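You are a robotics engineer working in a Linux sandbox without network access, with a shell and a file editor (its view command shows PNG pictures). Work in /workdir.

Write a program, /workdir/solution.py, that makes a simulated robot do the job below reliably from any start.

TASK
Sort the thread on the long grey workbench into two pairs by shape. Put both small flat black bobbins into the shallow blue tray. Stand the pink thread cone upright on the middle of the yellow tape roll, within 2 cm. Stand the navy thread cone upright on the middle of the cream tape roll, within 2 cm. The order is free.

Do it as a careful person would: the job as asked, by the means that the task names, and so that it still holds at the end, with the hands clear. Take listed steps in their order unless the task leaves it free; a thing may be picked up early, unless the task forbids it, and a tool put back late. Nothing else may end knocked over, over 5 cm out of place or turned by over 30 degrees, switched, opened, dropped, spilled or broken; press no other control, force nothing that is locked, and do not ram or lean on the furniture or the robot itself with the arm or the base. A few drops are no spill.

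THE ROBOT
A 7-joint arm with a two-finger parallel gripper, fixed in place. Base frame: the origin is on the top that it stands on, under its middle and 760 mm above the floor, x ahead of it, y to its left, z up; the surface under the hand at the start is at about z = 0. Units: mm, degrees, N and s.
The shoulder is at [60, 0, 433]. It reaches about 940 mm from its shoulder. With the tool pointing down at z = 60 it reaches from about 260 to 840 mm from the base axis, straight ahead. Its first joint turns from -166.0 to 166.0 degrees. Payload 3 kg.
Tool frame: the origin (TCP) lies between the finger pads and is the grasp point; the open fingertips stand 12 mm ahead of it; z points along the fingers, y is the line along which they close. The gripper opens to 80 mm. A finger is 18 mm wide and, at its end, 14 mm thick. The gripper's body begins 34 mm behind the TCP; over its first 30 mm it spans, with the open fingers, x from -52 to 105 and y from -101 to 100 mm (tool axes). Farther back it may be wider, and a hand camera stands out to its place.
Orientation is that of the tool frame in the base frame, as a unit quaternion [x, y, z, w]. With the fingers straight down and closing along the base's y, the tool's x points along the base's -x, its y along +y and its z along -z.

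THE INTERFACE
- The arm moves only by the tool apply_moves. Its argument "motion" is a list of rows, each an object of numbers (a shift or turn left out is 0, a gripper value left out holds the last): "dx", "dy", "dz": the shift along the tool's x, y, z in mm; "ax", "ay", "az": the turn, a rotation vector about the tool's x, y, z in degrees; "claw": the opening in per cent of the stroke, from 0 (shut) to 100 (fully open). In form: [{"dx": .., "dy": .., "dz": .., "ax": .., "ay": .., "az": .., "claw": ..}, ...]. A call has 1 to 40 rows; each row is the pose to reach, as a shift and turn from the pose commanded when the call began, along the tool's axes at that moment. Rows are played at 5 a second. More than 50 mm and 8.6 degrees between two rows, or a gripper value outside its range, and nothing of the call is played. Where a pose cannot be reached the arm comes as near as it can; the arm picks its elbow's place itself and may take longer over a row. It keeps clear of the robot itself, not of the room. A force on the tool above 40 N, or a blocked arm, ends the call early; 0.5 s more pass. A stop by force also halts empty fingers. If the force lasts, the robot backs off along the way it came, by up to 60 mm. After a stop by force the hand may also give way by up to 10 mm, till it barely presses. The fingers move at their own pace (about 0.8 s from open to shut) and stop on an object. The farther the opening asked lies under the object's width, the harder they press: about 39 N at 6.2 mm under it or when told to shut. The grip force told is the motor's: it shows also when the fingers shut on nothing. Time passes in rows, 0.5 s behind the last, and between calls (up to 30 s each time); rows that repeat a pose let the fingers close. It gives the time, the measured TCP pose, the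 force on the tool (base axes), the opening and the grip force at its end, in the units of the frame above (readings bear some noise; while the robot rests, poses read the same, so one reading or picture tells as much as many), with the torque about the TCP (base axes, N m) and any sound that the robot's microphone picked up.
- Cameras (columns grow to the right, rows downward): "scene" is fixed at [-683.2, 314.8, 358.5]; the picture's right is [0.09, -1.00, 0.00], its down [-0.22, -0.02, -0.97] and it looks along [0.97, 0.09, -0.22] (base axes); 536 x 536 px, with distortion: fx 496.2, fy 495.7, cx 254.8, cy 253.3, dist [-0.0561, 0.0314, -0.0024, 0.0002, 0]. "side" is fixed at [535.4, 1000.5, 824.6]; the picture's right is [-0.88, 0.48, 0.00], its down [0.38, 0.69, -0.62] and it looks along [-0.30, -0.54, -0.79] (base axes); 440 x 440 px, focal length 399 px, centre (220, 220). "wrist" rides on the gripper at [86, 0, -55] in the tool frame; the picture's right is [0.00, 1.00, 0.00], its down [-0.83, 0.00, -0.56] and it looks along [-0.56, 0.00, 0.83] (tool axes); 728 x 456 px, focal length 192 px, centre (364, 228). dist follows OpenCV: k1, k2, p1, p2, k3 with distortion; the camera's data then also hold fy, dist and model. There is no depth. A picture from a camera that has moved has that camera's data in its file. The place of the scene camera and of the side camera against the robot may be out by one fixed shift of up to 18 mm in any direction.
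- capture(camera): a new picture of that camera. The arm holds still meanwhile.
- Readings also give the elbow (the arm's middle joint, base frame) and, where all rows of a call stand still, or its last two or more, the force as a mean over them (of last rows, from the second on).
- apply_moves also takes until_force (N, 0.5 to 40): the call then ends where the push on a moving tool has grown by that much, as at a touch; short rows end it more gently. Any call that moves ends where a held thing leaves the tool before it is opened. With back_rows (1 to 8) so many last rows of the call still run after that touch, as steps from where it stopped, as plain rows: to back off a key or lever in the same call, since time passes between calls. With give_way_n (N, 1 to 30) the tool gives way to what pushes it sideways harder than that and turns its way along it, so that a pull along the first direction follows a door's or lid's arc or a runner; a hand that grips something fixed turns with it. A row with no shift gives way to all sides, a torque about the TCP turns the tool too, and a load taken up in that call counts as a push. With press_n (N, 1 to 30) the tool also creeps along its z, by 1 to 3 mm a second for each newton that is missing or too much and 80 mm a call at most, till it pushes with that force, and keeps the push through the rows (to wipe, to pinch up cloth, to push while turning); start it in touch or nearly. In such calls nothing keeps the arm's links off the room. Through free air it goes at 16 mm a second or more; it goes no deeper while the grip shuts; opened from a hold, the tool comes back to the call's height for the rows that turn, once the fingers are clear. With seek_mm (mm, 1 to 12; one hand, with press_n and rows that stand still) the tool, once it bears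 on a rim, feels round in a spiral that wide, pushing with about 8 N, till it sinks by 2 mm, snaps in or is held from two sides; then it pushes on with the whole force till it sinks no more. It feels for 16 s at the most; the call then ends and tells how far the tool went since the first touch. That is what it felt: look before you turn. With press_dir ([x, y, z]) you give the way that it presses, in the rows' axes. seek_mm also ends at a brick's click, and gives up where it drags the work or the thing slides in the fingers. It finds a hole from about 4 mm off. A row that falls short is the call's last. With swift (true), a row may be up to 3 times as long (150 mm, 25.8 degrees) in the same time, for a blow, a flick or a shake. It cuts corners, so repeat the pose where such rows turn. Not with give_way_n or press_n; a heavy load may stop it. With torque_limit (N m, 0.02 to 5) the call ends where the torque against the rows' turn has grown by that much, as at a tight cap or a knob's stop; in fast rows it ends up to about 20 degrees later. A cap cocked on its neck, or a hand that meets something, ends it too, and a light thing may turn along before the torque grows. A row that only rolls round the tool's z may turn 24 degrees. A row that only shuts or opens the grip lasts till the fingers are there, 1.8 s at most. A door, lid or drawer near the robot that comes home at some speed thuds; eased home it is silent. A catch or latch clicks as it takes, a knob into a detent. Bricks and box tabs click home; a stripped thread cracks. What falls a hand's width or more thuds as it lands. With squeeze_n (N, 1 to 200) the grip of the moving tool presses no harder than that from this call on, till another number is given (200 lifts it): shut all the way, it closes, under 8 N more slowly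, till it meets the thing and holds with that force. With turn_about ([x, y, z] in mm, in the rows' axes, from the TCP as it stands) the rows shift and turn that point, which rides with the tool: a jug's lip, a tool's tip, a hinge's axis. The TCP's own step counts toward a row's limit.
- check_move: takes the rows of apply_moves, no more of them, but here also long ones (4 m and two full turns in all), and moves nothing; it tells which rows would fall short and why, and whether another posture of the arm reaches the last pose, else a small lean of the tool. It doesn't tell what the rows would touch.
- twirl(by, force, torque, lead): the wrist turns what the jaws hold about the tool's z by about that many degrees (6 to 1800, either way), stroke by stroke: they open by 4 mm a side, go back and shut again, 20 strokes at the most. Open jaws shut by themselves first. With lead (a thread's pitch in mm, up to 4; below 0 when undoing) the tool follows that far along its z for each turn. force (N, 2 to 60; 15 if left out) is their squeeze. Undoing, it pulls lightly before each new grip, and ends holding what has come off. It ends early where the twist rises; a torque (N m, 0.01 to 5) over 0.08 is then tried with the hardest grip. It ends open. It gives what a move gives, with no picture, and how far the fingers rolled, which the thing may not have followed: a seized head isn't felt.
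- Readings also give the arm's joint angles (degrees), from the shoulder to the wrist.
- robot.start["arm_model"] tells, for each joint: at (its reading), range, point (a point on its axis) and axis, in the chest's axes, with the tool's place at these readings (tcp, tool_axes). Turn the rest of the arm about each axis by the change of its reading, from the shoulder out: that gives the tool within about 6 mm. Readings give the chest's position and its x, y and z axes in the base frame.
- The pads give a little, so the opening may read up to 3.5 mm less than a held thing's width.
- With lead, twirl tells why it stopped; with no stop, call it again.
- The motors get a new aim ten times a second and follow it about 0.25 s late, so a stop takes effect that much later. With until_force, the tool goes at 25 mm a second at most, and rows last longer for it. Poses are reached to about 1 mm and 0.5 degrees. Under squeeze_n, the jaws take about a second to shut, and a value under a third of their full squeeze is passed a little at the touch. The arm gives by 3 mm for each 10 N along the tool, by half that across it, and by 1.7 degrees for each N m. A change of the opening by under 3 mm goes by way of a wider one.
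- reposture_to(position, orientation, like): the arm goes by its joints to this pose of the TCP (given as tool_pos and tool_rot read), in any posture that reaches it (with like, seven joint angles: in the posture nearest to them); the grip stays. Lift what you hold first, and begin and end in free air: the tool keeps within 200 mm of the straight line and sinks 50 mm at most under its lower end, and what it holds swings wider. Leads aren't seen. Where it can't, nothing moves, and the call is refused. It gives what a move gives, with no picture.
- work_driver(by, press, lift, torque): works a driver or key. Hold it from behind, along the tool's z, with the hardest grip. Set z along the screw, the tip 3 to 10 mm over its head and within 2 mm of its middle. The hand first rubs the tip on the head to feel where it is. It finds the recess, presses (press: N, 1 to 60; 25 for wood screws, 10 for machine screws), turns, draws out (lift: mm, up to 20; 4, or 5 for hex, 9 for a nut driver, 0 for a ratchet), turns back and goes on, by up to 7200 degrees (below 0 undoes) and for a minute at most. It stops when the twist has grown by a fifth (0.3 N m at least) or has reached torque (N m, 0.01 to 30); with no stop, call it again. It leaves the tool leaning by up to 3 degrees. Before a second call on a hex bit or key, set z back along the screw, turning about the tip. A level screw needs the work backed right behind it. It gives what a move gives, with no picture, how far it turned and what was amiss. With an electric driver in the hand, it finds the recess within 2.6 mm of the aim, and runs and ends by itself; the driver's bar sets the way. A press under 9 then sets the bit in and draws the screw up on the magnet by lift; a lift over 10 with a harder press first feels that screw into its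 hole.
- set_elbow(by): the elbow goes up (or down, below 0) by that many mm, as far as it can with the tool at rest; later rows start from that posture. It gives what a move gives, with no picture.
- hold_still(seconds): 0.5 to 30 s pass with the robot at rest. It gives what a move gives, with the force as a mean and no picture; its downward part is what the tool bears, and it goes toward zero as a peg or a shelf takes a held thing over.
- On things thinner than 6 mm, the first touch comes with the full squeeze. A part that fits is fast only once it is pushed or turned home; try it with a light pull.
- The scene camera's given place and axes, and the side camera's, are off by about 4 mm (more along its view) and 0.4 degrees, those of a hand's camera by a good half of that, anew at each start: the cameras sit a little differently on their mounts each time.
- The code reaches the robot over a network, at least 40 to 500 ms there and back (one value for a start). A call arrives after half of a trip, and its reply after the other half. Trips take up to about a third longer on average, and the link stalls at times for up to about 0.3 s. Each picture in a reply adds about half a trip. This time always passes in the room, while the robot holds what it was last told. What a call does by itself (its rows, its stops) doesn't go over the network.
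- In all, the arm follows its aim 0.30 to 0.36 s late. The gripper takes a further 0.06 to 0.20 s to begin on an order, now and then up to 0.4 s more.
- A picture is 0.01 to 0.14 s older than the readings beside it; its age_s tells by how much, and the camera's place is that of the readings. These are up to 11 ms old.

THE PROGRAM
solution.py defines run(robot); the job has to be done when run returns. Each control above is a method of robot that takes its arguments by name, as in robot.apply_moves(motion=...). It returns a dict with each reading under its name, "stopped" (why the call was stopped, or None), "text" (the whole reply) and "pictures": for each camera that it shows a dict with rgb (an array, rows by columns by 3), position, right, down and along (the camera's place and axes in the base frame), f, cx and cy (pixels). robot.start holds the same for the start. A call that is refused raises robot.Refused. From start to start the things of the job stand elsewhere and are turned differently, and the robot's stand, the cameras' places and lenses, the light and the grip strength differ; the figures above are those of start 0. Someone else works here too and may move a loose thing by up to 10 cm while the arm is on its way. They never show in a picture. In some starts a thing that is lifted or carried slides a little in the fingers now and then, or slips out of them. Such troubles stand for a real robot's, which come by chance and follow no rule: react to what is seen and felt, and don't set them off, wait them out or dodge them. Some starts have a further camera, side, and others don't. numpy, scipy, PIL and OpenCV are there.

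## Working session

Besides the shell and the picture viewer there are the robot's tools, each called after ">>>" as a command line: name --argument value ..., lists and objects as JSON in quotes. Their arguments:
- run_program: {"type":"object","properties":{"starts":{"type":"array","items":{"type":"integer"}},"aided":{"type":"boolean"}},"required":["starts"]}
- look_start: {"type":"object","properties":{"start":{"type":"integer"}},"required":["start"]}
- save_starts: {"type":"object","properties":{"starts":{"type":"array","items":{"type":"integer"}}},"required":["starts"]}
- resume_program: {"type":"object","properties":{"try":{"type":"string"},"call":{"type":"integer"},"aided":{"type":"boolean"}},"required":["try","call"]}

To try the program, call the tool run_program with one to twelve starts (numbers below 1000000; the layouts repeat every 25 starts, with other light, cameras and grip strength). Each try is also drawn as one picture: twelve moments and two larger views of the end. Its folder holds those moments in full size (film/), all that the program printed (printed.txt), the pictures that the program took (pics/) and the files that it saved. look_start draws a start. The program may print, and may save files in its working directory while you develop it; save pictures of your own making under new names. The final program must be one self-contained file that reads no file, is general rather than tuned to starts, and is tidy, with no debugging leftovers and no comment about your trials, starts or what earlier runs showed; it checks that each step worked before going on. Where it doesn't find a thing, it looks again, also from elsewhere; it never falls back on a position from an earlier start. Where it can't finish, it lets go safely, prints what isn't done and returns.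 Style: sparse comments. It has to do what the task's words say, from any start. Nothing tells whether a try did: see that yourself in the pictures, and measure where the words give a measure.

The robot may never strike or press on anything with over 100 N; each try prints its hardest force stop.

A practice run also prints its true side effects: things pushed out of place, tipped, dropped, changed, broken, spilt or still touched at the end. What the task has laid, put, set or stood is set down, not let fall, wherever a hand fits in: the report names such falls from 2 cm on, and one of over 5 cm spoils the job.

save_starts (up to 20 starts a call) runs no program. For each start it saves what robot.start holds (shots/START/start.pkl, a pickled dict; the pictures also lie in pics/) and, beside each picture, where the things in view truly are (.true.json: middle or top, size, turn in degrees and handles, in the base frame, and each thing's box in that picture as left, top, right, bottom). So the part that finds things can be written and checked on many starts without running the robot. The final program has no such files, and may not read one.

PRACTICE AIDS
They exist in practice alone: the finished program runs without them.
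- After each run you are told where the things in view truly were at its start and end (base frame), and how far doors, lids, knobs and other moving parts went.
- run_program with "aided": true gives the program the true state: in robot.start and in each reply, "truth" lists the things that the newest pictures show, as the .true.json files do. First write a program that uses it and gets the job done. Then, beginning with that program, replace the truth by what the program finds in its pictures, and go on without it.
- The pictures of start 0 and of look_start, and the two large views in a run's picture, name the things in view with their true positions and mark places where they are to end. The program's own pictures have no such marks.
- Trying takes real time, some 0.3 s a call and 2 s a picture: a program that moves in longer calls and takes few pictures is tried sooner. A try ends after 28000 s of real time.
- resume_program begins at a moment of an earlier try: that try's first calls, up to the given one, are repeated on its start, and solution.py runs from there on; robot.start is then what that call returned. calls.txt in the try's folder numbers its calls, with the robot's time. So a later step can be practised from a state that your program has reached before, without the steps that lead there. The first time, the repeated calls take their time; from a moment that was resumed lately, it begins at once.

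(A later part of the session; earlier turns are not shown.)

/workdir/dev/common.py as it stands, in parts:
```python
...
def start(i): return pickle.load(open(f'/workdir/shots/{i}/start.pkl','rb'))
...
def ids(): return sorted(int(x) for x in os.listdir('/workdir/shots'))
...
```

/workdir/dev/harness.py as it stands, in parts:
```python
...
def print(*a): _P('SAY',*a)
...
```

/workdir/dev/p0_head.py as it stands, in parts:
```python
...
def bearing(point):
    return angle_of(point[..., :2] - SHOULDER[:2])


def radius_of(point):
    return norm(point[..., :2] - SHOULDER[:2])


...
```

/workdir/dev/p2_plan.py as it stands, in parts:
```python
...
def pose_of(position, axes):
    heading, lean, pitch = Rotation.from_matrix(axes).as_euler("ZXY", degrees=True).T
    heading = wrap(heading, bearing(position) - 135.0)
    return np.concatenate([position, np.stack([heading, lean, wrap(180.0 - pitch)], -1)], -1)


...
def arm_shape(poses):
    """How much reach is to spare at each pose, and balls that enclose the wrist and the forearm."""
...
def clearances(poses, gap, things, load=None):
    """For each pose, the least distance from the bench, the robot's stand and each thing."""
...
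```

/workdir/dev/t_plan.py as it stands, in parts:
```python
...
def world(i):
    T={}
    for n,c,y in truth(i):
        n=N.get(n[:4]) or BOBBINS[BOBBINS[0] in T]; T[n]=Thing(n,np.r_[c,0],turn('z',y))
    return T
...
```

```bash
cd /workdir/dev && cat p3_act.py
```

```text
# Acting

class Trouble(Exception):
    """A step did not work."""


class Arm:
    def __init__(self, robot):
        self.robot = robot
        self.read(robot.start)

    def read(self, reply):
        self.pose = pose_of(np.array(reply["tool_pos"], float), Rotation.from_quat(reply["tool_rot"]).as_matrix())
        self.gap = reply["finger_gap"]
        self.joints = reply["joint angles"]
        return reply["stopped"]

    @staticmethod
    def rows(origin, poses):
        axes = tool_axes(origin)
        turns = Rotation.from_matrix(axes.T @ tool_axes(poses)).as_rotvec(degrees=True)
        for k in range(1, len(turns)):
            if norm(turns[k] - turns[k - 1]) > 180:
                turns[k] *= 1 - 360.0 / norm(turns[k])
        values = np.c_[(poses[:, :3] - origin[:3]) @ axes, turns]
        return [dict(zip(("dx", "dy", "dz", "ax", "ay", "az"), row)) for row in values.tolist()]

    def can_follow(self, path):
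        for coarse in itertools.count(1):
            poses = between([self.pose] + path, 40.0 * coarse, 12.0 * coarse)
            if len(poses) <= 40:
                return "would fall short" not in self.robot.check_move(motion=self.rows(self.pose, poses))["text"]

    def play(self, path, step, **options):
        """Moves along a path; returns why it stopped early, or None."""
        origin, poses = self.pose, between([self.pose] + path, step, 7.0)
        while len(poses):
            turned = np.cumsum(norm(np.diff(np.vstack([origin, poses])[:, 3:], axis=0)))
            count = min(40, int(np.searchsorted(turned, 120.0)))
            stopped = self.read(self.robot.apply_moves(motion=self.rows(origin, poses[:count]), **options))
            if stopped:
                return stopped
            origin, poses = poses[count - 1], poses[count:]
        return None

    def follow(self, path, step=36.0, **options):
        stopped = self.play(path, step, **options)
        if stopped or norm(self.pose[:3] - path[-1][:3]) > 8:
            raise Trouble(stopped or "the hand fell short of its aim")

    def touch_down(self, lowest):
        """Sinks gently till something takes the push; tells whether that happened."""
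        return self.play([at_height(self.pose, lowest)], 1.6, until_force=3.0) is not None

    def set_gap(self, gap):
        if gap == 0 or abs(gap - self.gap) > 3:
            self.read(self.robot.apply_moves(motion=[{"claw": float(np.clip(gap / 0.8, 0, 100))}] * 2))

    def wait(self, seconds):
        self.read(self.robot.hold_still(seconds=seconds))

    def untwist(self):
        """High in free air, takes the plain elbow-up posture if the joints have strayed from it."""
        if abs(self.joints[2]) > 40 or abs(self.joints[4]) > 60:
            swing = float(bearing(self.pose))
            try:
                self.read(self.robot.reposture_to(
                    position=self.pose[:3].tolist(),
                    orientation=Rotation.from_matrix(tool_axes(self.pose)).as_quat().tolist(),
                    like=[swing, 0.0, 0.0, 130.0, 0.0, 60.0, swing - float(self.pose[3])]))
            except self.robot.Refused:
                pass


class Job:
    def __init__(self, robot):
        self.robot = robot
        self.arm = Arm(robot)
        self.things = {}
        self.bench_points = [SHOULDER[:2]]
        self.load = None
        self.tint = None
        self.mount = None

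    @property
    def area(self):
        """The part of the bench on which things have been seen."""
        return cv2.convexHull(np.array(self.bench_points, np.float32))

    @property
    def carried(self):
        return in_room(self.load, self.arm.pose)

    def path_to(self, pose):
        return route(self.arm.pose, pose, round(self.arm.gap), list(self.things.values()), self.area, self.load)

    def travel(self, path):
        self.arm.follow(path, 36.0 if self.load is None else 20.0)
        self.check_load()

    def try_to_reach(self, pose):
        path = self.path_to(pose)
        if path is None or not self.arm.can_follow(path):
            return False
        self.travel(path)
        return True

    def check_load(self):
        if self.load is not None and self.arm.gap < (36.0 if self.load.is_cone else 5.0):
            raise Trouble(f"the {self.load.name} slipped out of the fingers")

    def snap(self):
        picture = self.robot.capture(camera="wrist")["pictures"]["wrist"]
        view = View(picture, (self.arm.pose[:3], tool_axes(self.arm.pose), self.arm.gap))
        if self.mount is not None:
            view.position += view.hand[1] @ self.mount
            view.classify(self.tint)
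        return view

    def calibrate(self, views):
        self.tint = bench_tint(views)
        for view in views:
            view.classify(self.tint)
        self.mount = mount_error(views)
        for view in views:
            view.position += view.hand[1] @ self.mount
            view.mask_robot()

    def sightings(self, names):
        """Rough places of things, going by the fixed cameras."""
        places = []
        for camera in self.robot.start["pictures"]:
            if camera != "wrist":
                view = View(self.robot.capture(camera=camera)["pictures"][camera])
                view.classify(bench_tint([view]))
                found = [best_pose(name, [view], apart_from(self.things, name)) for name in names]
                places += [thing.middle for thing in found if thing is not None]
        return places

    def views_from(self, stations):
        """Wrist pictures from high poses, each given as (bearing, radius, height, turn of the hand)."""
        views = []
        for swing, radius, height, roll in stations:
            position = at_height(SHOULDER + radius * direction(swing), height)
            if self.try_to_reach(np.r_[position, swing + roll, 0.0, -20.0 if radius < 600 else -10.0]):
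                if not views:
                    self.arm.untwist()
                views.append(self.snap())
        return views

    def find_all(self, views):
        if not views:
            raise Trouble("no place to look from can be reached")
        if self.mount is None:
            self.calibrate(views)
        found = {}
        for name in COLOURED + COLOURED + BOBBINS:
            others = apart_from(found, name)
            if name in found and not found[name].is_cone:
                found[name] = settle(found[name], views, others)[0]
            else:
                thing = best_pose(name, views, others)
                if thing is not None:
                    found[name] = thing
        self.things = found

    def missing(self):
        return [name for name in COLOURED[:-1] + BOBBINS if name not in self.things]

    def survey(self):
        """Finds everything anew from above, and looks from more places for what is missing."""
        self.rise()
        self.arm.set_gap(80.0)
        places = [thing.middle for thing in self.things.values()] or self.sightings(COLOURED) or [self.arm.pose[:3]]
        swing = np.clip(np.median(bearing(np.array(places))), -90, 90)
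        views = self.views_from([(swing - 15, 400, 360, -10), (swing + 15, 400, 360, 10)])
        self.find_all(views)
        if len(self.things) < 3:
            views += self.views_from([(swing, 320, 400, 0) for swing in (80, 40, 0, -40, -80)])
            self.find_all(views)
        if self.things:
            far = np.mean(sorted((thing.middle for thing in self.things.values()), key=radius_of)[-3:], 0)
            radius = np.clip(radius_of(far), 480, 690)
            views += self.views_from([(bearing(far) + 8, radius, 320, 15), (bearing(far) - 8, radius, 320, -15)])
            self.find_all(views)
        if self.missing():
            tall = [thing.middle for thing in self.things.values() if thing.height > 40]
            for place in self.sightings(self.missing()) + tall:
                radius = np.clip(radius_of(place), 340, 700)
                closer = self.views_from([(bearing(place), radius, 270, roll) for roll in (60, 170)])
                for name in self.missing() if closer else ():
                    thing = best_pose(name, closer, apart_from(self.things, name))
                    if thing is not None:
                        self.things[name] = thing
                if not self.missing():
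                    break
        self.bench_points += [thing.middle[:2] for thing in self.things.values()]

    def look(self, target):
        """Updates the things from one wrist picture; tells whether it shows the target."""
        view = self.snap()
        extra = []
        if self.load is not None:
            if self.load.is_cone:
                cone, score, _ = settle(self.carried, [view], [], loose=True)
                if norm(cone.foot - self.carried.foot) > 3:
                    cone, score, _ = settle(cone, [view], [], loose=True)
                if score < 0.6:
                    raise Trouble(f"the {cone.name} is not seen in the hand")
                self.load = in_hand(cone, self.arm.pose)
            extra = [self.carried]
        shown = False
        for name in sorted(self.things, key=lambda name: (name not in ROLL_FOR, name != target)):
            old, others = self.things[name], apart_from(self.things, name) + extra
            if name != target and (norm(old.middle - view.position) > 420
                                   or match(old, view, view.hidden(old, others))[1] < 0.7):
                continue
            new, score, seen = settle(old, [view], others)
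            if score < 0.55 or seen < 0.1:
                new = None
            if new is None or (score < 0.75 and norm(new.middle - old.middle) > 4):
                new = best_pose(name, [view], others, near=old.middle) or new
            if new is not None and (name == target or new.doubt < old.doubt
                                    or norm(new.middle - old.middle) > 4 + 2 * new.doubt):
                self.things[name] = new
                shown |= name == target
        return shown

    def look_around_for(self, target):
        if self.look(target):
            return
        here = self.arm.pose
        for side in (180, 90, -90, 0):
            if self.try_to_reach(shifted(here, 75 * direction(here[3] + side) + 25 * UP)) and self.look(target):
                return
        raise Trouble(f"the {target} is no longer where it was")

    def rise(self):
        """Draws the empty hand straight up from between the things."""
        for height in (100.0, 150.0, 200.0):
            pose = at_height(self.arm.pose, height)
            if self.arm.pose[2] < height - 5 and arm_shape(pose[None])[0][0] > -4:
                self.arm.play([pose], 20.0)

    def approach(self, goal):
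        """Brings the open hand above the best grasp that the arm can take, and returns that grasp."""
        thing = self.things[goal.name]
        refused = []
        for _, grasp, end in plans(goal, self.things):
            if len(refused) == 12:
                break
            if any(norm(grasp[3:] - other[3:]) < 6 + len(refused) for other in refused):
                continue
            above = at_height(grasp, max(thing.body(whole=True)[:, 2].max() + 32.0, 100.0))
            path = self.path_to(above)
            onward = [grasp, above, at_height(end, end[2] + 25.0), end]
            if path is not None and self.arm.can_follow(path + onward[:2 if radius_of(end) < 330 else 4]):
                self.travel(path[:-1])
                self.arm.set_gap(opening_for(thing))
                return grasp
            refused.append(grasp)
        return None

    def close_in(self, name, grasp):
        """Lowers the fingers round a thing, looking at each stage; False if things have moved meanwhile."""
        planned = self.things[name]
        top = planned.body(whole=True)[:, 2].max()
        stages = [top + 22.0, grasp[2]] if planned.is_cone else [95.0, grasp[2] + 30.0]
        for height in [h for h in stages if h < self.arm.pose[2] - 12] + [grasp[2]]:
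            if not self.look(name):
                self.rise()
                self.look_around_for(name)
                return False
            thing = self.things[name]
            aim = shifted(grasp, (thing.middle - planned.middle) * [1, 1, 0])
            tight = clearances(aim[None], opening_for(thing), apart_from(self.things, name)).min() < 0.5
            if norm(aim - grasp) > 8 or norm(thing.axis - planned.axis) > 0.15 or tight:
                self.rise()
                return False
            if norm(at_height(aim, height) - self.arm.pose) > 1.5:
                path = [at_height(aim, self.arm.pose[2]), at_height(aim, height)]
                if self.arm.play(path, 5.0, until_force=4.0) and self.arm.pose[2] > grasp[2] + 3.0:
                    raise Trouble(f"the hand met something on its way down to the {name}")
        return True

    def pick(self, make_goal):
        """Grips the goal's thing; returns False if there is no way to bring it there."""
        for _ in range(5):
            goal = make_goal()
            grasp = self.approach(goal)
            if grasp is None:
                return False
            if self.close_in(goal.name, grasp):
                break
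        else:
            raise Trouble(f"the {goal.name} did not stay in its place")
        thing = self.things[goal.name]
        if not thing.is_cone and self.arm.pose[2] > grasp[2] + 0.7:
            self.arm.touch_down(grasp[2])
        self.arm.set_gap(0.0)
        low, high = (40.0, 54.0) if thing.is_cone else (6.0, 24.0)
        if not low < self.arm.gap < high:
            self.arm.set_gap(opening_for(thing))
            raise Trouble(f"the fingers missed the {goal.name}")
        self.load = in_hand(self.things.pop(goal.name), self.arm.pose)
        self.load.foot[1] -= self.load.middle[1]
        return True

    def carry(self, goal):
        """Brings the load to just above its goal; returns the pose at which to set it down."""
        ends, costs = goal.options(self.carried, self.arm.pose, list(self.things.values()))
        for end in ends[np.argsort(costs + np.abs(ends[:, 3] - self.arm.pose[3]) / 400)][:10]:
            path = self.path_to(at_height(end, end[2] + (26.0 if self.load.is_cone else 38.0)))
            if path is not None and self.arm.can_follow(path + [end]):
                self.travel(path)
                return end
        raise Trouble(f"there is no way to set the {goal.name} down")

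    def seat(self, roll):
        """Lowers the held cone till it rests level on the roll's middle; False if the roll has moved."""
        planned = self.things[roll].foot
        # The foot spans the hole only just, so it tips in unless it is well centred.
        slack = max(0.7, CONE_CORE[0][0] - HOLE[roll] - 1.0)
        for attempt in range(9):
            spot = top_of(self.things[roll])
            aim = set_downs(self.load.foot, self.load.axis, [spot], [self.arm.pose[3]])[0]
            above = at_height(aim, aim[2] + 6.0)
            height = max(self.arm.pose[2], above[2])
            self.arm.play([at_height(self.arm.pose, height), at_height(aim, height), above], 4.0, until_force=6.0)
            self.check_load()
            touched = self.arm.touch_down(aim[2] - 6.0)
            self.check_load()
            if not self.look(roll) or norm(self.things[roll].foot - planned) > 12:
                return False
            cone = self.carried
            miss = cone.foot - top_of(self.things[roll])
            if touched and abs(miss[2]) < 4 and norm(miss[:2]) < slack + 0.1 * attempt and cone.tilt < 1.5:
                return True
        raise Trouble(f"the {self.load.name} could not be centred on the {roll}")

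    def lower(self, end, support):
        """Lowers the load till it touches; False if its support has moved."""
        planned = self.things.get(support)
        self.arm.play([at_height(end, end[2] + 9.0)], 5.0, until_force=4.0)
        self.check_load()
        self.arm.touch_down(end[2] - 6.0)
        self.check_load()
        if support is None:
            return True
        if not self.look(support) or norm(self.things[support].foot - planned.foot) > 6:
            return False
        return in_tray(self.carried.middle, self.things[support], 12.0)

    def release(self, gap):
        thing, self.load = self.carried, None
        if thing.is_cone:
            self.arm.set_gap(self.arm.gap + 10.0)
            self.arm.wait(1.0)
        self.arm.set_gap(gap)
        self.things[thing.name] = thing
        self.rise()

    def place(self, make_goal):
        for _ in range(6):
            goal = make_goal()
            end = self.carry(goal)
            if goal.support is not None:
                planned = self.things[goal.support]
                self.look_around_for(goal.support)
                seen = self.things[goal.support]
                if norm(seen.body() - planned.body()).max() > 8 or norm(self.arm.pose[:2] - end[:2]) > 10:
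                    continue
                end = shifted(end, seen.foot - planned.foot)
            if self.seat(goal.support) if goal.support in HOLE else self.lower(end, goal.support):
                self.release(goal.gap)
                return
            self.travel([shifted(self.arm.pose, 32.0 * UP)])
        raise Trouble(f"the {goal.name} could not be set down")

    def aside(self, name, upright, keep_off=None):
        """A goal on free bench within easy reach."""
        grid = np.mgrid[-200:900:35, -900:900:35, 0:1].reshape(3, -1).T.astype(float)
        room = np.min([thing.distance(grid + 8 * UP) for thing in apart_from(self.things, name)], 0)
        merit = (np.minimum(room, 150) + 2 * np.minimum(depth_in(self.area, grid), 30)
                 - 0.4 * np.abs(radius_of(grid) - 560))
        if keep_off is not None:
            merit += np.minimum(norm(grid - keep_off), 260)
        return Goal(name, None, grid[np.argsort(-merit)[:6]], upright, 80.0 if name in ROLL_FOR else 36.0)

    def transfer(self, make_goal):
        if not self.pick(make_goal):
            return False
        self.place(make_goal)
        return True

    def make_room_for(self, name):
        """Where a thing can't go straight to its goal, moves it, or a cone in the way, to a handier place."""
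        thing = self.things[name]
        places = [thing.middle, self.things[ROLL_FOR.get(name, "tray")].middle]
        if self.transfer(lambda: self.aside(name, thing.is_cone and thing.tilt < 20)):
            return True
        pairs = [(norm(self.things[cone].middle - place), cone, place)
                 for cone in ROLL_FOR if cone != name and cone in self.things for place in places]
        return any(self.transfer(lambda: self.aside(cone, self.things[cone].tilt < 20, place))
                   for distance, cone, place in sorted(pairs, key=lambda pair: pair[0]) if distance < 260)

    def let_go(self):
        """Ends with empty fingers, setting down what they still hold."""
        if self.load is None:
            return
        try:
            self.arm.wait(1.0)
            self.check_load()
            self.place(lambda: self.aside(self.load.name, self.load.is_cone and self.carried.tilt < 45))
        except (Trouble, self.robot.Refused):
            if self.load is not None and self.arm.gap > 5.0:
                self.arm.touch_down(13.0)
                self.release(opening_for(self.carried))
        self.load = None

    def is_done(self, name):
        thing, support = self.things.get(name), self.things.get(ROLL_FOR.get(name, "tray"))
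        if thing is None or support is None:
            return False
        if not thing.is_cone:
            return in_tray(thing.middle, support, 9.0)
        miss = thing.foot - top_of(support)
        return thing.tilt < 4.0 and norm(miss[:2]) < 10.0 and abs(miss[2]) < 6.0

    def open_jobs(self):
        return [name for name in BOBBINS + tuple(ROLL_FOR) if not self.is_done(name)]

    def ready_jobs(self):
        return [name for name in self.open_jobs() if name in self.things and ROLL_FOR.get(name, "tray") in self.things]

    def work(self):
        """Does the open jobs, as far as that goes without a new survey."""
        while self.ready_jobs():
            order = best_order(self.ready_jobs(), self.things)
            moved = next((name for name in order if self.transfer(lambda: Goal.final(name, self.things))), None)
            if moved is None:
                return any(self.make_room_for(name) for name in order)
            if not self.look(moved) or not self.is_done(moved):
                raise Trouble(f"the {moved} is not seen in its place")
        return True

    def run(self):
        idle = 0
        for _ in range(16):
            try:
                self.survey()
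                if not self.open_jobs():
                    return
                if not self.ready_jobs() or not self.work():
                    idle += 1
                if idle == 2:
                    return
            except (Trouble, self.robot.Refused) as trouble:
                print(f"Looking again: {trouble}")
                self.let_go()


def run(robot):
    job = Job(robot)
    job.run()
    job.rise()
    for name in job.open_jobs():
        place = f"upright on the {ROLL_FOR[name]}" if name in ROLL_FOR else "in the tray"
        print(f"Not done: the {name} is not seen {place}.")
    if not job.open_jobs():
        print("Done: both bobbins lie in the tray and both cones stand on their rolls.")
```

```bash
cd /workdir/dev && cat harness.py build.sh common.py t_start.py t_plan.py
```

```text
# ---- development harness
import time as _time, pickle as _pickle, traceback as _tb
_NM={'pink thread cone':'pink cone','navy thread cone':'navy cone','yellow tape roll':'yellow roll','masking tape roll':'cream roll','bobbin tray':'tray','thread spool':'spool','full bobbin':'bobbin'}
_S={'truth':[],'t':0,'n':0,'log':[],'job':None}
np.set_printoptions(precision=1,suppress=True,linewidth=200)
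def _P(*a): open('out.txt','a').write('[%d %.0fs] '%(_S['n'],_S['t'])+' '.join(map(str,a))+'\n')
def _true(name,near=None):
    c=[(np.array(t.get('centre',t.get('top'))),t.get('tilt',0)) for t in _S['truth'] if _NM.get(t['name'],'?') in name]
    return min(c,key=lambda x:0 if near is None else norm(x[0][:2]-near[:2])) if c else None
def _err(t):
    m=t.foot+t.axis*54.6 if t.is_cone else t.middle; x=_true(t.name,m)
    return '%s%s%s%s'%(t.name[:4],np.round(m).astype(int),'' if t.tilt<.05 else ' tilt%.1f'%t.tilt,'' if x is None else ' e%s'%((m-x[0])[:2])+(' T%d'%x[1] if x[1] else ''))
class _R:
    def __init__(s,r): s._r=r; s.start=r.start; s.Refused=r.Refused
    def __getattr__(s,k):
        f=getattr(s._r,k)
        def g(**kw):
            _S['n']+=1
            try: r=f(**kw)
            except s.Refused as e: _P('REFUSED',k,e); raise
            _S['truth']=r.get('truth',_S['truth']); _S['t']=r.get('t',_S['t'])
            if k=='check_move' and 'would fall' in r['text']: _P('check',r['text'][:200])
            if k=='reposture_to': _P('reposture',r['joint angles'])
            if r.get('stopped') and 'as was asked' not in r['stopped']: _P('STOP',r['stopped'][:90],r.get('tool_pos'),r.get('wrist_force'),r.get('finger_gap'))
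            if k=='capture':
                j=_S['job']; p=dict(r['pictures'][kw['camera']]); p['rgb']=cv2.imencode('.png',p['rgb'])[1]
                _S['log'].append(dict(n=_S['n'],cam=kw['camera'],pic=p,pose=j.arm.pose,gap=j.arm.gap,truth=_S['truth'],mount=j.mount,tint=j.tint,
                    things={n:(t.foot,t.axes) for n,t in j.things.items()},load=None if j.load is None else (j.load.name,j.load.foot,j.load.axes),
                    stack=[x.name for x in _tb.extract_stack() if x.name not in('g','w')][-5:]))
            return r
        return g
def _wrap(c,n,after):
    f=getattr(c,n)
    def w(s,*a,**k):
        r=f(s,*a,**k); after(s,r,*a); return r
    setattr(c,n,w)
_wrap(Job,'__init__',lambda s,r,*a:_S.update(job=s))
_wrap(Job,'calibrate',lambda s,r,*a:_P('mount',s.mount,'tint',s.tint*100))
_wrap(Job,'survey',lambda s,r:_P('survey',' | '.join(_err(t) for t in s.things.values()),'missing',s.missing(),'open',len(s.open_jobs())))
def _look(s,r,t):
    x=''
    if s.load is not None and s.load.is_cone:
        c=s.carried; x='held '+_err(c)+' gap %.1f'%s.arm.gap
        if t in HOLE:
            x+=' miss %s'%(c.foot-top_of(s.things[t]))
            if _true(c.name) and _true(t): x+=' true %s'%(_true(c.name)[0]-_true(t)[0])[:2]
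    _P('  look z%.0f'%s.arm.pose[2],'' if r else 'NOTSEEN',_err(s.things[t]),x)
_wrap(Job,'look',_look)
_wrap(Job,'approach',lambda s,r,g:_P('approach',g.name,g.support,r,'' if r is None else 'roll %.0f clear %s'%(r[3]-bearing(r),clearances(r[None],opening_for(s.things[g.name]),apart_from(s.things,g.name)).min().round(1)),np.round(s.arm.joints).astype(int)))
_wrap(Job,'pick',lambda s,r,g:_P('pick',r,s.arm.pose,s.arm.gap))
_wrap(Job,'carry',lambda s,r,g:_P('carry',r,'roll %.0f'%(r[3]-bearing(r)),s.arm.gap,np.round(s.arm.joints).astype(int)))
_wrap(Job,'let_go',lambda s,r:_P('let_go'))
_run=run
def print(*a): _P('SAY',*a)
def run(robot):
    t0=_time.time()
    try:
        r=_R(robot); _S['truth']=robot.start.get('truth',[])
        if 'prelude' in globals(): prelude(r)
        _run(r)
    except Exception: _P(_tb.format_exc()); raise
    finally:
        _P('real %.0f cpu %.0f'%(_time.time()-t0,_time.process_time())); _pickle.dump(_S['log'],open('log.pkl','wb'))
#!/bin/bash
cd /workdir/dev; cat p0_head.py p1_vision.py p2_plan.py p3_act.py > sol.py; cat sol.py "$@" > ../solution.py; python3 -m py_compile ../solution.py; rm -rf ../__pycache__
import pickle,json,glob,os,numpy as np
def start(i): return pickle.load(open(f'/workdir/shots/{i}/start.pkl','rb'))
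def truth(i):
    T={}
    for f in glob.glob(f'/workdir/shots/{i}/pics/*.true.json'):
        for t in json.load(open(f))['things']:
            c=t.get('centre',t.get('top')); T[(t['name'],tuple(c[:2]))]=t
    return [(k[0],np.array(k[1]),t['yaw']) for k,t in sorted(T.items())]
def ids(): return sorted(int(x) for x in os.listdir('/workdir/shots'))
import cv2
def proj(p,X):
    d=np.asarray(X,float)-p['position']; z=d@p['along']; x=d@p['right']/z; y=d@p['down']/z
    if p.get('dist') is not None:
        k1,k2,p1,p2,k3=p['dist']; r2=x*x+y*y; g=1+k1*r2+k2*r2**2+k3*r2**3
        x,y=x*g+2*p1*x*y+p2*(r2+2*x*x),y*g+p1*(r2+2*y*y)+2*p2*x*y
    uv=np.stack([p['f']*x+p['cx'],p.get('fy',p['f'])*y+p['cy']],-1)-0.5
    uv[z<=1]=-1e4
    return uv
def ortho(p,x0,x1,y0,y1,z,s):
    xs=np.arange(x0,x1,s); ys=np.arange(y1,y0,-s)
    X,Y=np.meshgrid(xs,ys); uv=proj(p,np.stack([X,Y,X*0+z],-1)).astype(np.float32)
    return cv2.remap(np.ascontiguousarray(p['rgb'][:,:,::-1]),uv[...,0],uv[...,1],cv2.INTER_LINEAR)
import sys,time
from common import start,truth,ids
exec(open('p0_head.py').read()+open('p1_vision.py').read())
from scipy.spatial.transform import Rotation as Rot
cam=sys.argv[1]
N={'pink cone':'pink','navy cone':'navy','yellow roll':'yell','cream roll':'mask','tray':'bobb','spool':'thre','first bobbin':'full'}
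for i in ids():
    t0=time.time();s=start(i); v=View(s['pictures'][cam],(np.array(s['tool_pos']),Rot.from_quat(s['tool_rot']).as_matrix(),80) if cam=='wrist' else None)
    v.classify(bench_tint([v])); T=truth(i); o=[]; others=[]
    for n in COLOURED+BOBBINS[:1]:
        r=search(n,[v],others); tr=[c for m,c,y in T if m[:4]==N[n]]
        f=lambda x:'%.2f/%.0f%s'%(x[1],min([norm(x[0].foot[:2]-c) for c in tr] or [-1]),'L' if x[0].tilt>45 else '')
        o.append(n[:2]+' '+(' '.join(f(x) for x in r[:3 if n in BOBBINS else 1]) if r else '-'))
        if r and r[0][1]>.6: others.append(r[0][0])
    print(i,' | '.join(o),'%.1fs'%(time.time()-t0))
import sys,time
from common import truth
from sol import *
np.set_printoptions(precision=0,suppress=True,linewidth=200)
N={'pink':'pink cone','navy':'navy cone','yell':'yellow roll','mask':'cream roll','bobb':'tray','thre':'spool'}
def world(i):
    T={}
    for n,c,y in truth(i):
        n=N.get(n[:4]) or BOBBINS[BOBBINS[0] in T]; T[n]=Thing(n,np.r_[c,0],turn('z',y))
    return T
if __name__=='__main__':
  for i in map(int,sys.argv[1:]):
    T=world(i); t0=time.time(); o=best_order(list(BOBBINS+tuple(ROLL_FOR)),T); t1=time.time()-t0; s=''
    area=cv2.convexHull(np.array([t.foot[:2] for t in T.values()]+[SHOULDER[:2]],np.float32))
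    for n in o:
        p=plans(Goal.final(n,T),T)
        if not p: s+=' | %s NONE'%n[:2]; continue
        c,g,e=p[0]; ld=in_hand(T[n],g); r=route(g,at_height(e,e[2]+(26 if ld.is_cone else 38)),45 if ld.is_cone else 20,apart_from(T,n),area,ld)
        s+=' | %s %.1f t%.0f r%.0f>%.0f %s'%(n[:2],c,g[5],g[3]-bearing(g),e[3]-bearing(e),'NOROUTE' if r is None else 'h%.0f/%d'%(r[0][2]-g[2],len(r)-3)); T[n]=in_room(ld,e)
    print(i,'%.0fs'%t1,s)
```

```bash
cd /workdir/dev && ./build.sh harness.py && ls ../runs | tail -5
```

```text
005_start54
006_start54
007_start20
007_start8
007_start9
```

>>> run_program --starts '[9,4]' --aided true

```text
start 9: the program ran to its end; ended at 15 s after 32 calls; force stops 0; side effects: none; picture: runs/008_start9/film.png
truly, at the start (base frame, mm): full bobbin middle [600.0, 324.0, 5.0], turned -89.0 degrees; bobbin tray top [734.0, 185.0, 2.0], turned -135.0 degrees; full bobbin middle [520.0, 272.0, 5.0], turned 77.0 degrees; pink thread cone middle [551.0, 484.0, 55.0], turned -121.0 degrees; yellow tape roll middle [759.0, 427.0, 7.0], turned 139.0 degrees; navy thread cone middle [431.0, 203.0, 55.0], turned -161.0 degrees; masking tape roll middle [566.0, 153.0, 23.0], turned -109.0 degrees; thread spool middle [628.0, 291.0, 22.0], turned -135.0 degrees
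truly, at the end (base frame, mm): full bobbin middle [600.0, 324.0, 5.0], turned -89.0 degrees; bobbin tray top [734.0, 185.0, 2.0], turned -135.0 degrees; full bobbin middle [520.0, 272.0, 5.0], turned 77.0 degrees; pink thread cone middle [551.0, 484.0, 55.0], turned -121.0 degrees; yellow tape roll middle [759.0, 427.0, 7.0], turned 139.0 degrees; navy thread cone middle [431.0, 203.0, 55.0], turned -161.0 degrees; masking tape roll middle [566.0, 153.0, 23.0], turned -109.0 degrees; thread spool middle [628.0, 291.0, 22.0], turned -135.0 degrees

start 4: the program ran to its end; ended at 131 s after 57 calls; force stops 0; side effects: none; picture: runs/008_start4/film.png
truly, at the start (base frame, mm): full bobbin middle [269.0, -147.0, 5.0], turned -86.0 degrees; bobbin tray top [555.0, -22.0, 2.0], turned 163.0 degrees; full bobbin middle [598.0, -100.0, 5.0], turned 16.0 degrees; pink thread cone middle [621.0, -257.0, 55.0], turned 132.0 degrees; yellow tape roll middle [358.0, 117.0, 7.0], turned -90.0 degrees; navy thread cone middle [899.0, -29.0, 55.0], turned -5.0 degrees; masking tape roll middle [797.0, -190.0, 23.0], turned -33.0 degrees; thread spool middle [550.0, -194.0, 22.0], turned 0.0 degrees; bobbin tray middle [555.0, -22.0, 8.0], turned 163.0 degrees
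truly, at the end (base frame, mm): full bobbin middle [269.0, -147.0, 5.0], turned -86.0 degrees; bobbin tray top [555.0, -22.0, 2.0], turned 163.0 degrees; full bobbin middle [560.0, -10.0, 9.0], turned 166.0 degrees; pink thread cone middle [360.0, 118.0, 68.0], turned 172.0 degrees; yellow tape roll middle [358.0, 117.0, 7.0], turned -90.0 degrees; navy thread cone middle [899.0, -29.0, 55.0], turned -5.0 degrees; masking tape roll middle [797.0, -190.0, 23.0], turned -33.0 degrees; bobbin tray middle [555.0, -22.0, 8.0], turned 163.0 degrees; thread spool middle [550.0, -194.0, 22.0], turned 0.0 degrees
```

```bash
cd /workdir/runs && cat 008_start9/out.txt; echo; cat 008_start4/out.txt; cat 008_start9/calls.txt | head -40
```

```text
[2 0s] SAY Looking again: no place to look from can be reached
[2 0s] let_go
[4 0s] SAY Looking again: no place to look from can be reached
[4 0s] let_go
[6 0s] SAY Looking again: no place to look from can be reached
[6 0s] let_go
[8 0s] SAY Looking again: no place to look from can be reached
[8 0s] let_go
[10 0s] SAY Looking again: no place to look from can be reached
[10 0s] let_go
[12 0s] SAY Looking again: no place to look from can be reached
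[12 0s] let_go
[14 0s] SAY Looking again: no place to look from can be reached
[14 0s] let_go
[16 0s] SAY Looking again: no place to look from can be reached
[16 0s] let_go
[18 0s] SAY Looking again: no place to look from can be reached
[18 0s] let_go
[20 0s] SAY Looking again: no place to look from can be reached
[20 0s] let_go
[22 0s] SAY Looking again: no place to look from can be reached
[22 0s] let_go
[24 0s] SAY Looking again: no place to look from can be reached
[24 0s] let_go
[26 0s] SAY Looking again: no place to look from can be reached
[26 0s] let_go
[28 0s] SAY Looking again: no place to look from can be reached
[28 0s] let_go
[30 0s] SAY Looking again: no place to look from can be reached
[30 0s] let_go
[32 0s] SAY Looking again: no place to look from can be reached
[32 0s] let_go
[32 0s] SAY Not done: the first bobbin is not seen in the tray.
[32 0s] SAY Not done: the second bobbin is not seen in the tray.
[32 0s] SAY Not done: the pink cone is not seen upright on the yellow roll.
[32 0s] SAY Not done: the navy cone is not seen upright on the cream roll.
[32 0s] real 50 cpu 11

[8 10s] mount [ 2.3 -1.8 -1.8] tint [ 2.8 -6.2]
[14 22s] survey yell[358 118   7] e[0.1 0.7] | crea[ 797 -189   22] e[0.3 1.3] | pink[ 622 -256   55] e[0.7 0.6] | navy[899 -28  55] e[0.  1.3] | tray[555 -21   8] e[0.5 1.4] | spoo[ 551 -193   22] e[0.9 0.7] | firs[ 270 -147    5] e[0.9 0.5] | seco[599 -98   5] e[1.  1.6] missing [] open 4
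[14 22s] approach first bobbin tray None  [  1  31 -32  95  19  69   3]
[14 22s] pick False [ 641.9 -263.8  319.3  -39.6    0.1  -10. ] 80.1
[17 42s] approach second bobbin tray [599.  -98.4  13.  -75.    0.    0. ] roll -65 clear 22.8 [ 22  34 -30 125  34  29  41]
[18 42s]   look z149  seco[ 599 -100    5] e[0.9 0.2] 
[20 47s]   look z96  seco[ 599 -100    5] e[0.5 0.2] 
[22 52s]   look z42  seco[ 599 -100    5] e[0.6 0.5] 
[24 57s] pick True [598.8 -98.7  13.1 -74.9  -0.2  -0.3] 21.2
[27 65s] carry [559.3  -9.1  15.1  75.   -0.2  -0.3] roll 76 21.2 [ -3  40   1 131  -7  10 -70]
[28 65s]   look z52  tray[555 -23   8] e[ 0.2 -1. ] 
[31 71s]   look z17  tray[556 -23   8] e[ 0.6 -0.7] 
[36 80s]   look z200  seco[560  -9   7] tilt0.1 e[0.3 0.6] 
[36 80s] approach first bobbin tray None  [ -8  16   6 138  -5  26 -73]
[36 80s] pick False [558.  -10.6 199.5  75.2  -0.1  -0.4] 28.9
[39 93s] approach pink cone yellow roll [ 621.7 -256.4   80.9  -22.5    0.    -7.5] roll 2 clear 71.0 [-12  35 -14 105  11  48  -9]
[40 93s]   look z191  pink[ 621 -257   55] e[0.1 0.1] 
[42 97s]   look z140  pink[ 621 -257   55] e[-0.3  0.3] 
[44 102s]   look z80  pink[ 621 -257   55] e[-0.1  0.3] 
[45 105s] pick True [ 620.5 -256.1   79.8  -22.6    0.2   -7.8] 45.5
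[47 114s] carry [357.6 117.4  93.8  15.    0.2  -7.8] roll -7 44.2 [ 19  15   2 162   1  10   5]
[48 114s]   look z118  yell[360 118   7] e[1.9 0.6] held pink[357 116  89] tilt0.2 e[-0.7 -0.7] gap 44.2 miss [-2.7 -1.5 19.9] true [0. 0.]
[51 119s]   look z98  yell[360 118   7] e[1.5 0.6] held pink[359 118  69] tilt0.6 e[-1.1 -0.3] gap 44.2 miss [-0.1  0.5  0.1] true [2. 1.]
[57 130s]   look z201  pink[359 118  69] tilt0.6 e[-0.5 -0.1] T1 
[57 130s] approach first bobbin tray None  [ 17  -4   5 165   3  26   4]
[57 130s] pick False [359.5 118.1 201.   15.1   0.3  -7.5] 80.0
[57 130s] approach navy cone cream roll None  [ 17  -4   5 165   3  26   4]
[57 130s] pick False [359.5 118.1 201.   15.1   0.3  -7.5] 80.0
[57 130s] approach first bobbin None None  [ 17  -4   5 165   3  26   4]
[57 130s] pick False [359.5 118.1 201.   15.1   0.3  -7.5] 80.0
[57 130s] approach pink cone None None  [ 17  -4   5 165   3  26   4]
[57 130s] pick False [359.5 118.1 201.   15.1   0.3  -7.5] 80.0
[57 130s] approach navy cone None None  [ 17  -4   5 165   3  26   4]
[57 130s] pick False [359.5 118.1 201.   15.1   0.3  -7.5] 80.0
[57 130s] SAY Looking again: no place to look from can be reached
[57 130s] let_go
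[57 130s] SAY Looking again: no place to look from can be reached
[57 130s] let_go
[57 130s] SAY Looking again: no place to look from can be reached
[57 130s] let_go
[57 130s] SAY Looking again: no place to look from can be reached
[57 130s] let_go
[57 130s] SAY Looking again: no place to look from can be reached
[57 130s] let_go
[57 130s] SAY Looking again: no place to look from can be reached
[57 130s] let_go
[57 130s] SAY Looking again: no place to look from can be reached
[57 130s] let_go
[57 130s] SAY Looking again: no place to look from can be reached
[57 130s] let_go
[57 130s] SAY Looking again: no place to look from can be reached
[57 130s] let_go
[57 130s] SAY Looking again: no place to look from can be reached
[57 130s] let_go
[57 130s] SAY Looking again: no place to look from can be reached
[57 130s] let_go
[57 130s] SAY Looking again: no place to look from can be reached
[57 130s] let_go
[57 130s] SAY Looking again: no place to look from can be reached
[57 130s] let_go
[57 130s] SAY Looking again: no place to look from can be reached
[57 130s] let_go
[57 130s] SAY Looking again: no place to look from can be reached
[57 130s] let_go
[57 130s] SAY Not done: the first bobbin is not seen in the tray.
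[57 130s] SAY Not done: the navy cone is not seen upright on the cream roll.
[57 130s] real 222 cpu 54
1 0.1 s capture
2 0.4 s capture
3 1.1 s capture
4 1.4 s capture
5 2.1 s capture
6 2.4 s capture
7 3.1 s capture
8 3.4 s capture
9 4.1 s capture
10 4.4 s capture
11 5.0 s capture
12 5.3 s capture
13 6.1 s capture
14 6.4 s capture
15 7.1 s capture
16 7.4 s capture
17 8.0 s capture
18 8.3 s capture
19 9.0 s capture
20 9.3 s capture
21 10.0 s capture
22 10.3 s capture
23 11.0 s capture
24 11.3 s capture
25 12.1 s capture
26 12.3 s capture
27 13.1 s capture
28 13.3 s capture
29 14.1 s capture
30 14.4 s capture
31 15.0 s capture
32 15.3 s capture
```

View /workdir/runs/008_start4/film.png

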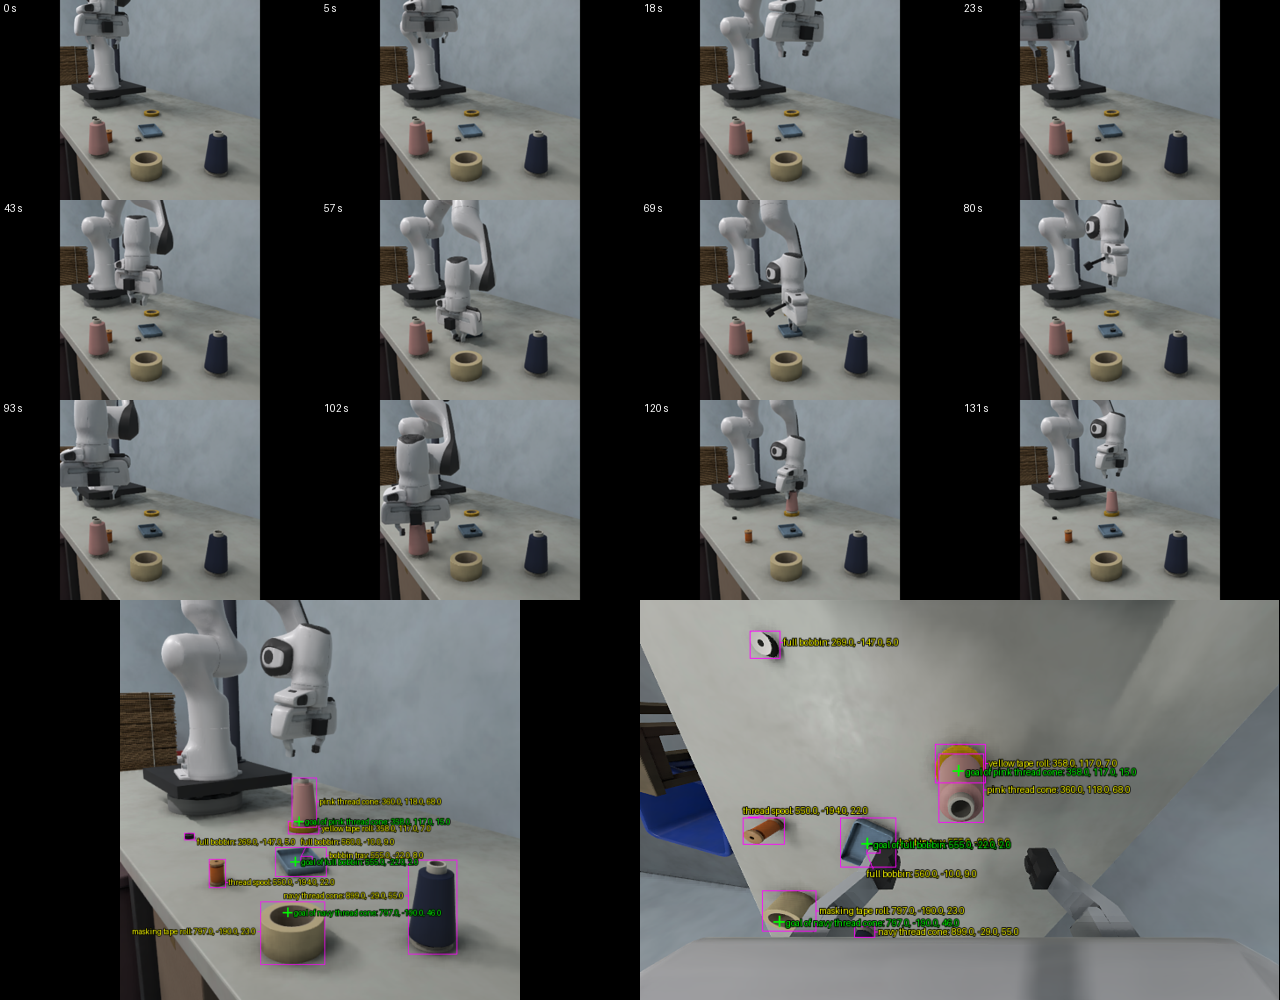

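```bash
cd /workdir/dev && cat > t4.py <<'E'
from t_plan import *
from common import start,ids
np.set_printoptions(precision=0,suppress=True,linewidth=200)
for i in ids():
    s=start(i); p=pose_of(np.array(s['tool_pos']),Rotation.from_quat(s['tool_rot']).as_matrix())
    T=world(i)
    print(i,p,'b %.0f r %.0f roll %.0f'%(bearing(p),radius_of(p),p[3]-bearing(p)),arm_shape(p[None])[0],clearances(p[None],80,[]), np.round(s['joint angles']), 'things bearing %.0f'%np.median([bearing(t.foot) for t in T.values()]))
p=np.array([359.5,118.1,201.,15.1,0.3,-7.5]); print(arm_shape(p[None]),clearances(p[None],80,[]))
E
python3 t4.py
```

```text
0 [-94. 322. 292.   0.   0.   0.] b 116 r 357 roll -116 [-15.] [[326. -43.]] [ 50. -49.  72. 158.  57.  58.  75.] things bearing 70
1 [498. 256. 264.   0.   0.   0.] b 30 r 507 roll -30 [130.] [[298. 113.]] [ 30.   8.   0. 136.   0.  36.  30.] things bearing 37
2 [513. 112. 367.   0.   0.   0.] b 14 r 467 roll -14 [158.] [[401.  41.]] [ 11.  -9.   3. 139.   1.  50.  14.] things bearing 38
3 [454. 106. 309.   0.   0.   0.] b 15 r 408 roll -15 [113.] [[343.   5.]] [ 13. -13.   2. 153.   1.  40.  14.] things bearing 17
4 [ 458. -159.  338.    0.    0.    0.] b -22 r 429 roll 22 [141.] [[372.  14.]] [ 12. -15. -34. 148. -12.  46. -13.] things bearing -12
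5 [421. 241. 358.   0.   0.   0.] b 34 r 434 roll -34 [149.] [[392.  12.]] [ 32. -14.   2. 146.   1.  48.  33.] things bearing 42
6 [499. 253. 297.   0.   0.   0.] b 30 r 507 roll -30 [139.] [[331. 101.]] [ 30.   4.   0. 135.   0.  41.  30.] things bearing 70
7 [538. -61. 365.   0.   0.   0.] b -7 r 482 roll 7 [158.] [[399.  56.]] [ 17.  -7. -24. 136.  -4.  50.  -5.] things bearing 34
8 [ 463. -168.  331.    0.    0.    0.] b -23 r 436 roll 23 [146.] [[365.  23.]] [ 18. -14. -42. 146. -13.  45. -13.] things bearing 11
9 [379. 286. 364.   0.   0.   0.] b 42 r 428 roll -42 [132.] [[398.   4.]] [ 40. -15.   2. 146.   1.  49.  41.] things bearing 30
10 [104. 380. 316.   0.   0.   0.] b 83 r 383 roll -83 [49.] [[350. -24.]] [ 78. -18.   6. 157.   3.  41.  81.] things bearing 36
11 [476.  94. 306.   0.   0.   0.] b 13 r 426 roll -13 [130.] [[340.  24.]] [ 10.  -9.   2. 150.   1.  39.  12.] things bearing -21
12 [473.  18. 341.   0.   0.   0.] b 3 r 413 roll -3 [127.] [[375.  -3.]] [  2. -16.   1. 150.   0.  45.   2.] things bearing 26
13 [ 126. -384.  365.    0.    0.    0.] b -80 r 390 roll 80 [114.] [[399. -35.]] [-80. -23.  -1. 153.  -0.  50. -80.] things bearing -47
14 [473.  47. 335.   0.   0.   0.] b 7 r 415 roll -7 [127.] [[369.   1.]] [  4. -15.   2. 150.   1.  44.   6.] things bearing 31
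15 [420. 326. 268.   0.   0.   0.] b 42 r 486 roll -42 [129.] [[302.  93.]] [ 41.   5.   1. 140.  -0.  35.  42.] things bearing 25
16 [ 229. -425.  344.    0.    0.    0.] b -68 r 458 roll 68 [150.] [[378.  39.]] [-68.  -8.  -0. 142.   0.  46. -68.] things bearing -67
17 [491. 269. 267.   0.   0.   0.] b 32 r 508 roll -32 [131.] [[301. 112.]] [ 32.   8.   0. 136.   0.  36.  32.] things bearing 70
18 [ 465. -208.  279.    0.    0.    0.] b -27 r 455 roll 27 [129.] [[313.  62.]] [-26.  -1.  -1. 146.   0.  36. -27.] things bearing -20
19 [484. -35. 290.   0.   0.   0.] b -5 r 425 roll 5 [125.] [[324.  29.]] [ 12.  -7. -17. 151.  -4.  37.  -2.] things bearing 32
20 [378. 322. 264.   0.   0.   0.] b 45 r 453 roll -45 [124.] [[298.  66.]] [ 45.   1.   0. 146.   0.  33.  45.] things bearing 29
21 [ 300. -295.  286.    0.    0.    0.] b -51 r 381 roll 51 [81.] [[320. -12.]] [-51. -14.   0. 159.   0.  35. -51.] things bearing -20
22 [ 436. -213.  335.    0.    0.    0.] b -30 r 432 roll 30 [143.] [[369.  18.]] [ 16. -17. -46. 147. -17.  46. -17.] things bearing -11
23 [312. 431. 346.   0.   0.   0.] b 60 r 500 roll -60 [97.] [[380.  79.]] [ 58.  -2.   1. 134.   0.  48.  60.] things bearing 30
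24 [378. 289. 369.   0.   0.   0.] b 42 r 430 roll -42 [131.] [[403.   4.]] [ 40. -16.   2. 146.   1.  50.  42.] things bearing 37
25 [458. 254. 302.   0.   0.   0.] b 33 r 472 roll -33 [138.] [[336.  67.]] [ 31.  -2.   1. 142.   0.  40.  32.] things bearing 70
30 [495. 262. 296.   0.   0.   0.] b 31 r 508 roll -31 [139.] [[330. 102.]] [ 31.   5.  -0. 135.   0.  40.  31.] things bearing 42
38 [ 294. -386.  287.    0.    0.    0.] b -59 r 451 roll 59 [132.] [[321.  55.]] [-58.  -3.  -1. 146.   0.  37. -59.] things bearing -47
55 [470. 174. 342.   0.   0.   0.] b 23 r 445 roll -23 [149.] [[376.  28.]] [ 21. -10.   2. 145.   0.  46.  23.] things bearing 42
63 [ 474. -101.  315.    0.    0.    0.] b -14 r 427 roll 14 [132.] [[349.  20.]] [ 15. -12. -29. 149.  -9.  41.  -7.] things bearing -47
1003 [555.  51. 294.   0.   0.   0.] b 6 r 498 roll -6 [138.] [[328.  94.]] [  5.   3.   1. 137.  -0.  40.   6.] things bearing 17
1005 [370. 404. 344.   0.   0.   0.] b 53 r 509 roll -53 [111.] [[378.  88.]] [ 52.  -0.   1. 133.   0.  48.  53.] things bearing 42
1013 [  76. -462.  318.    0.    0.    0.] b -88 r 462 roll 88 [142.] [[352.  53.]] [-88.  -5.  -0. 143.   0.  42. -88.] things bearing -50
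(array([44.]), array([[[377., 122., 335.],
        [390.,  69., 328.],
        [355., 189., 308.],
        [386., 124., 404.],
        [304.,  93., 418.],
        [281., 154., 419.],
        [238., 158., 483.],
        [212., 119., 547.],
        [200.,  50., 606.]]]), array([52., 36., 26., 60., 60., 58., 50., 60., 65.])) [[232.   5.]]
```

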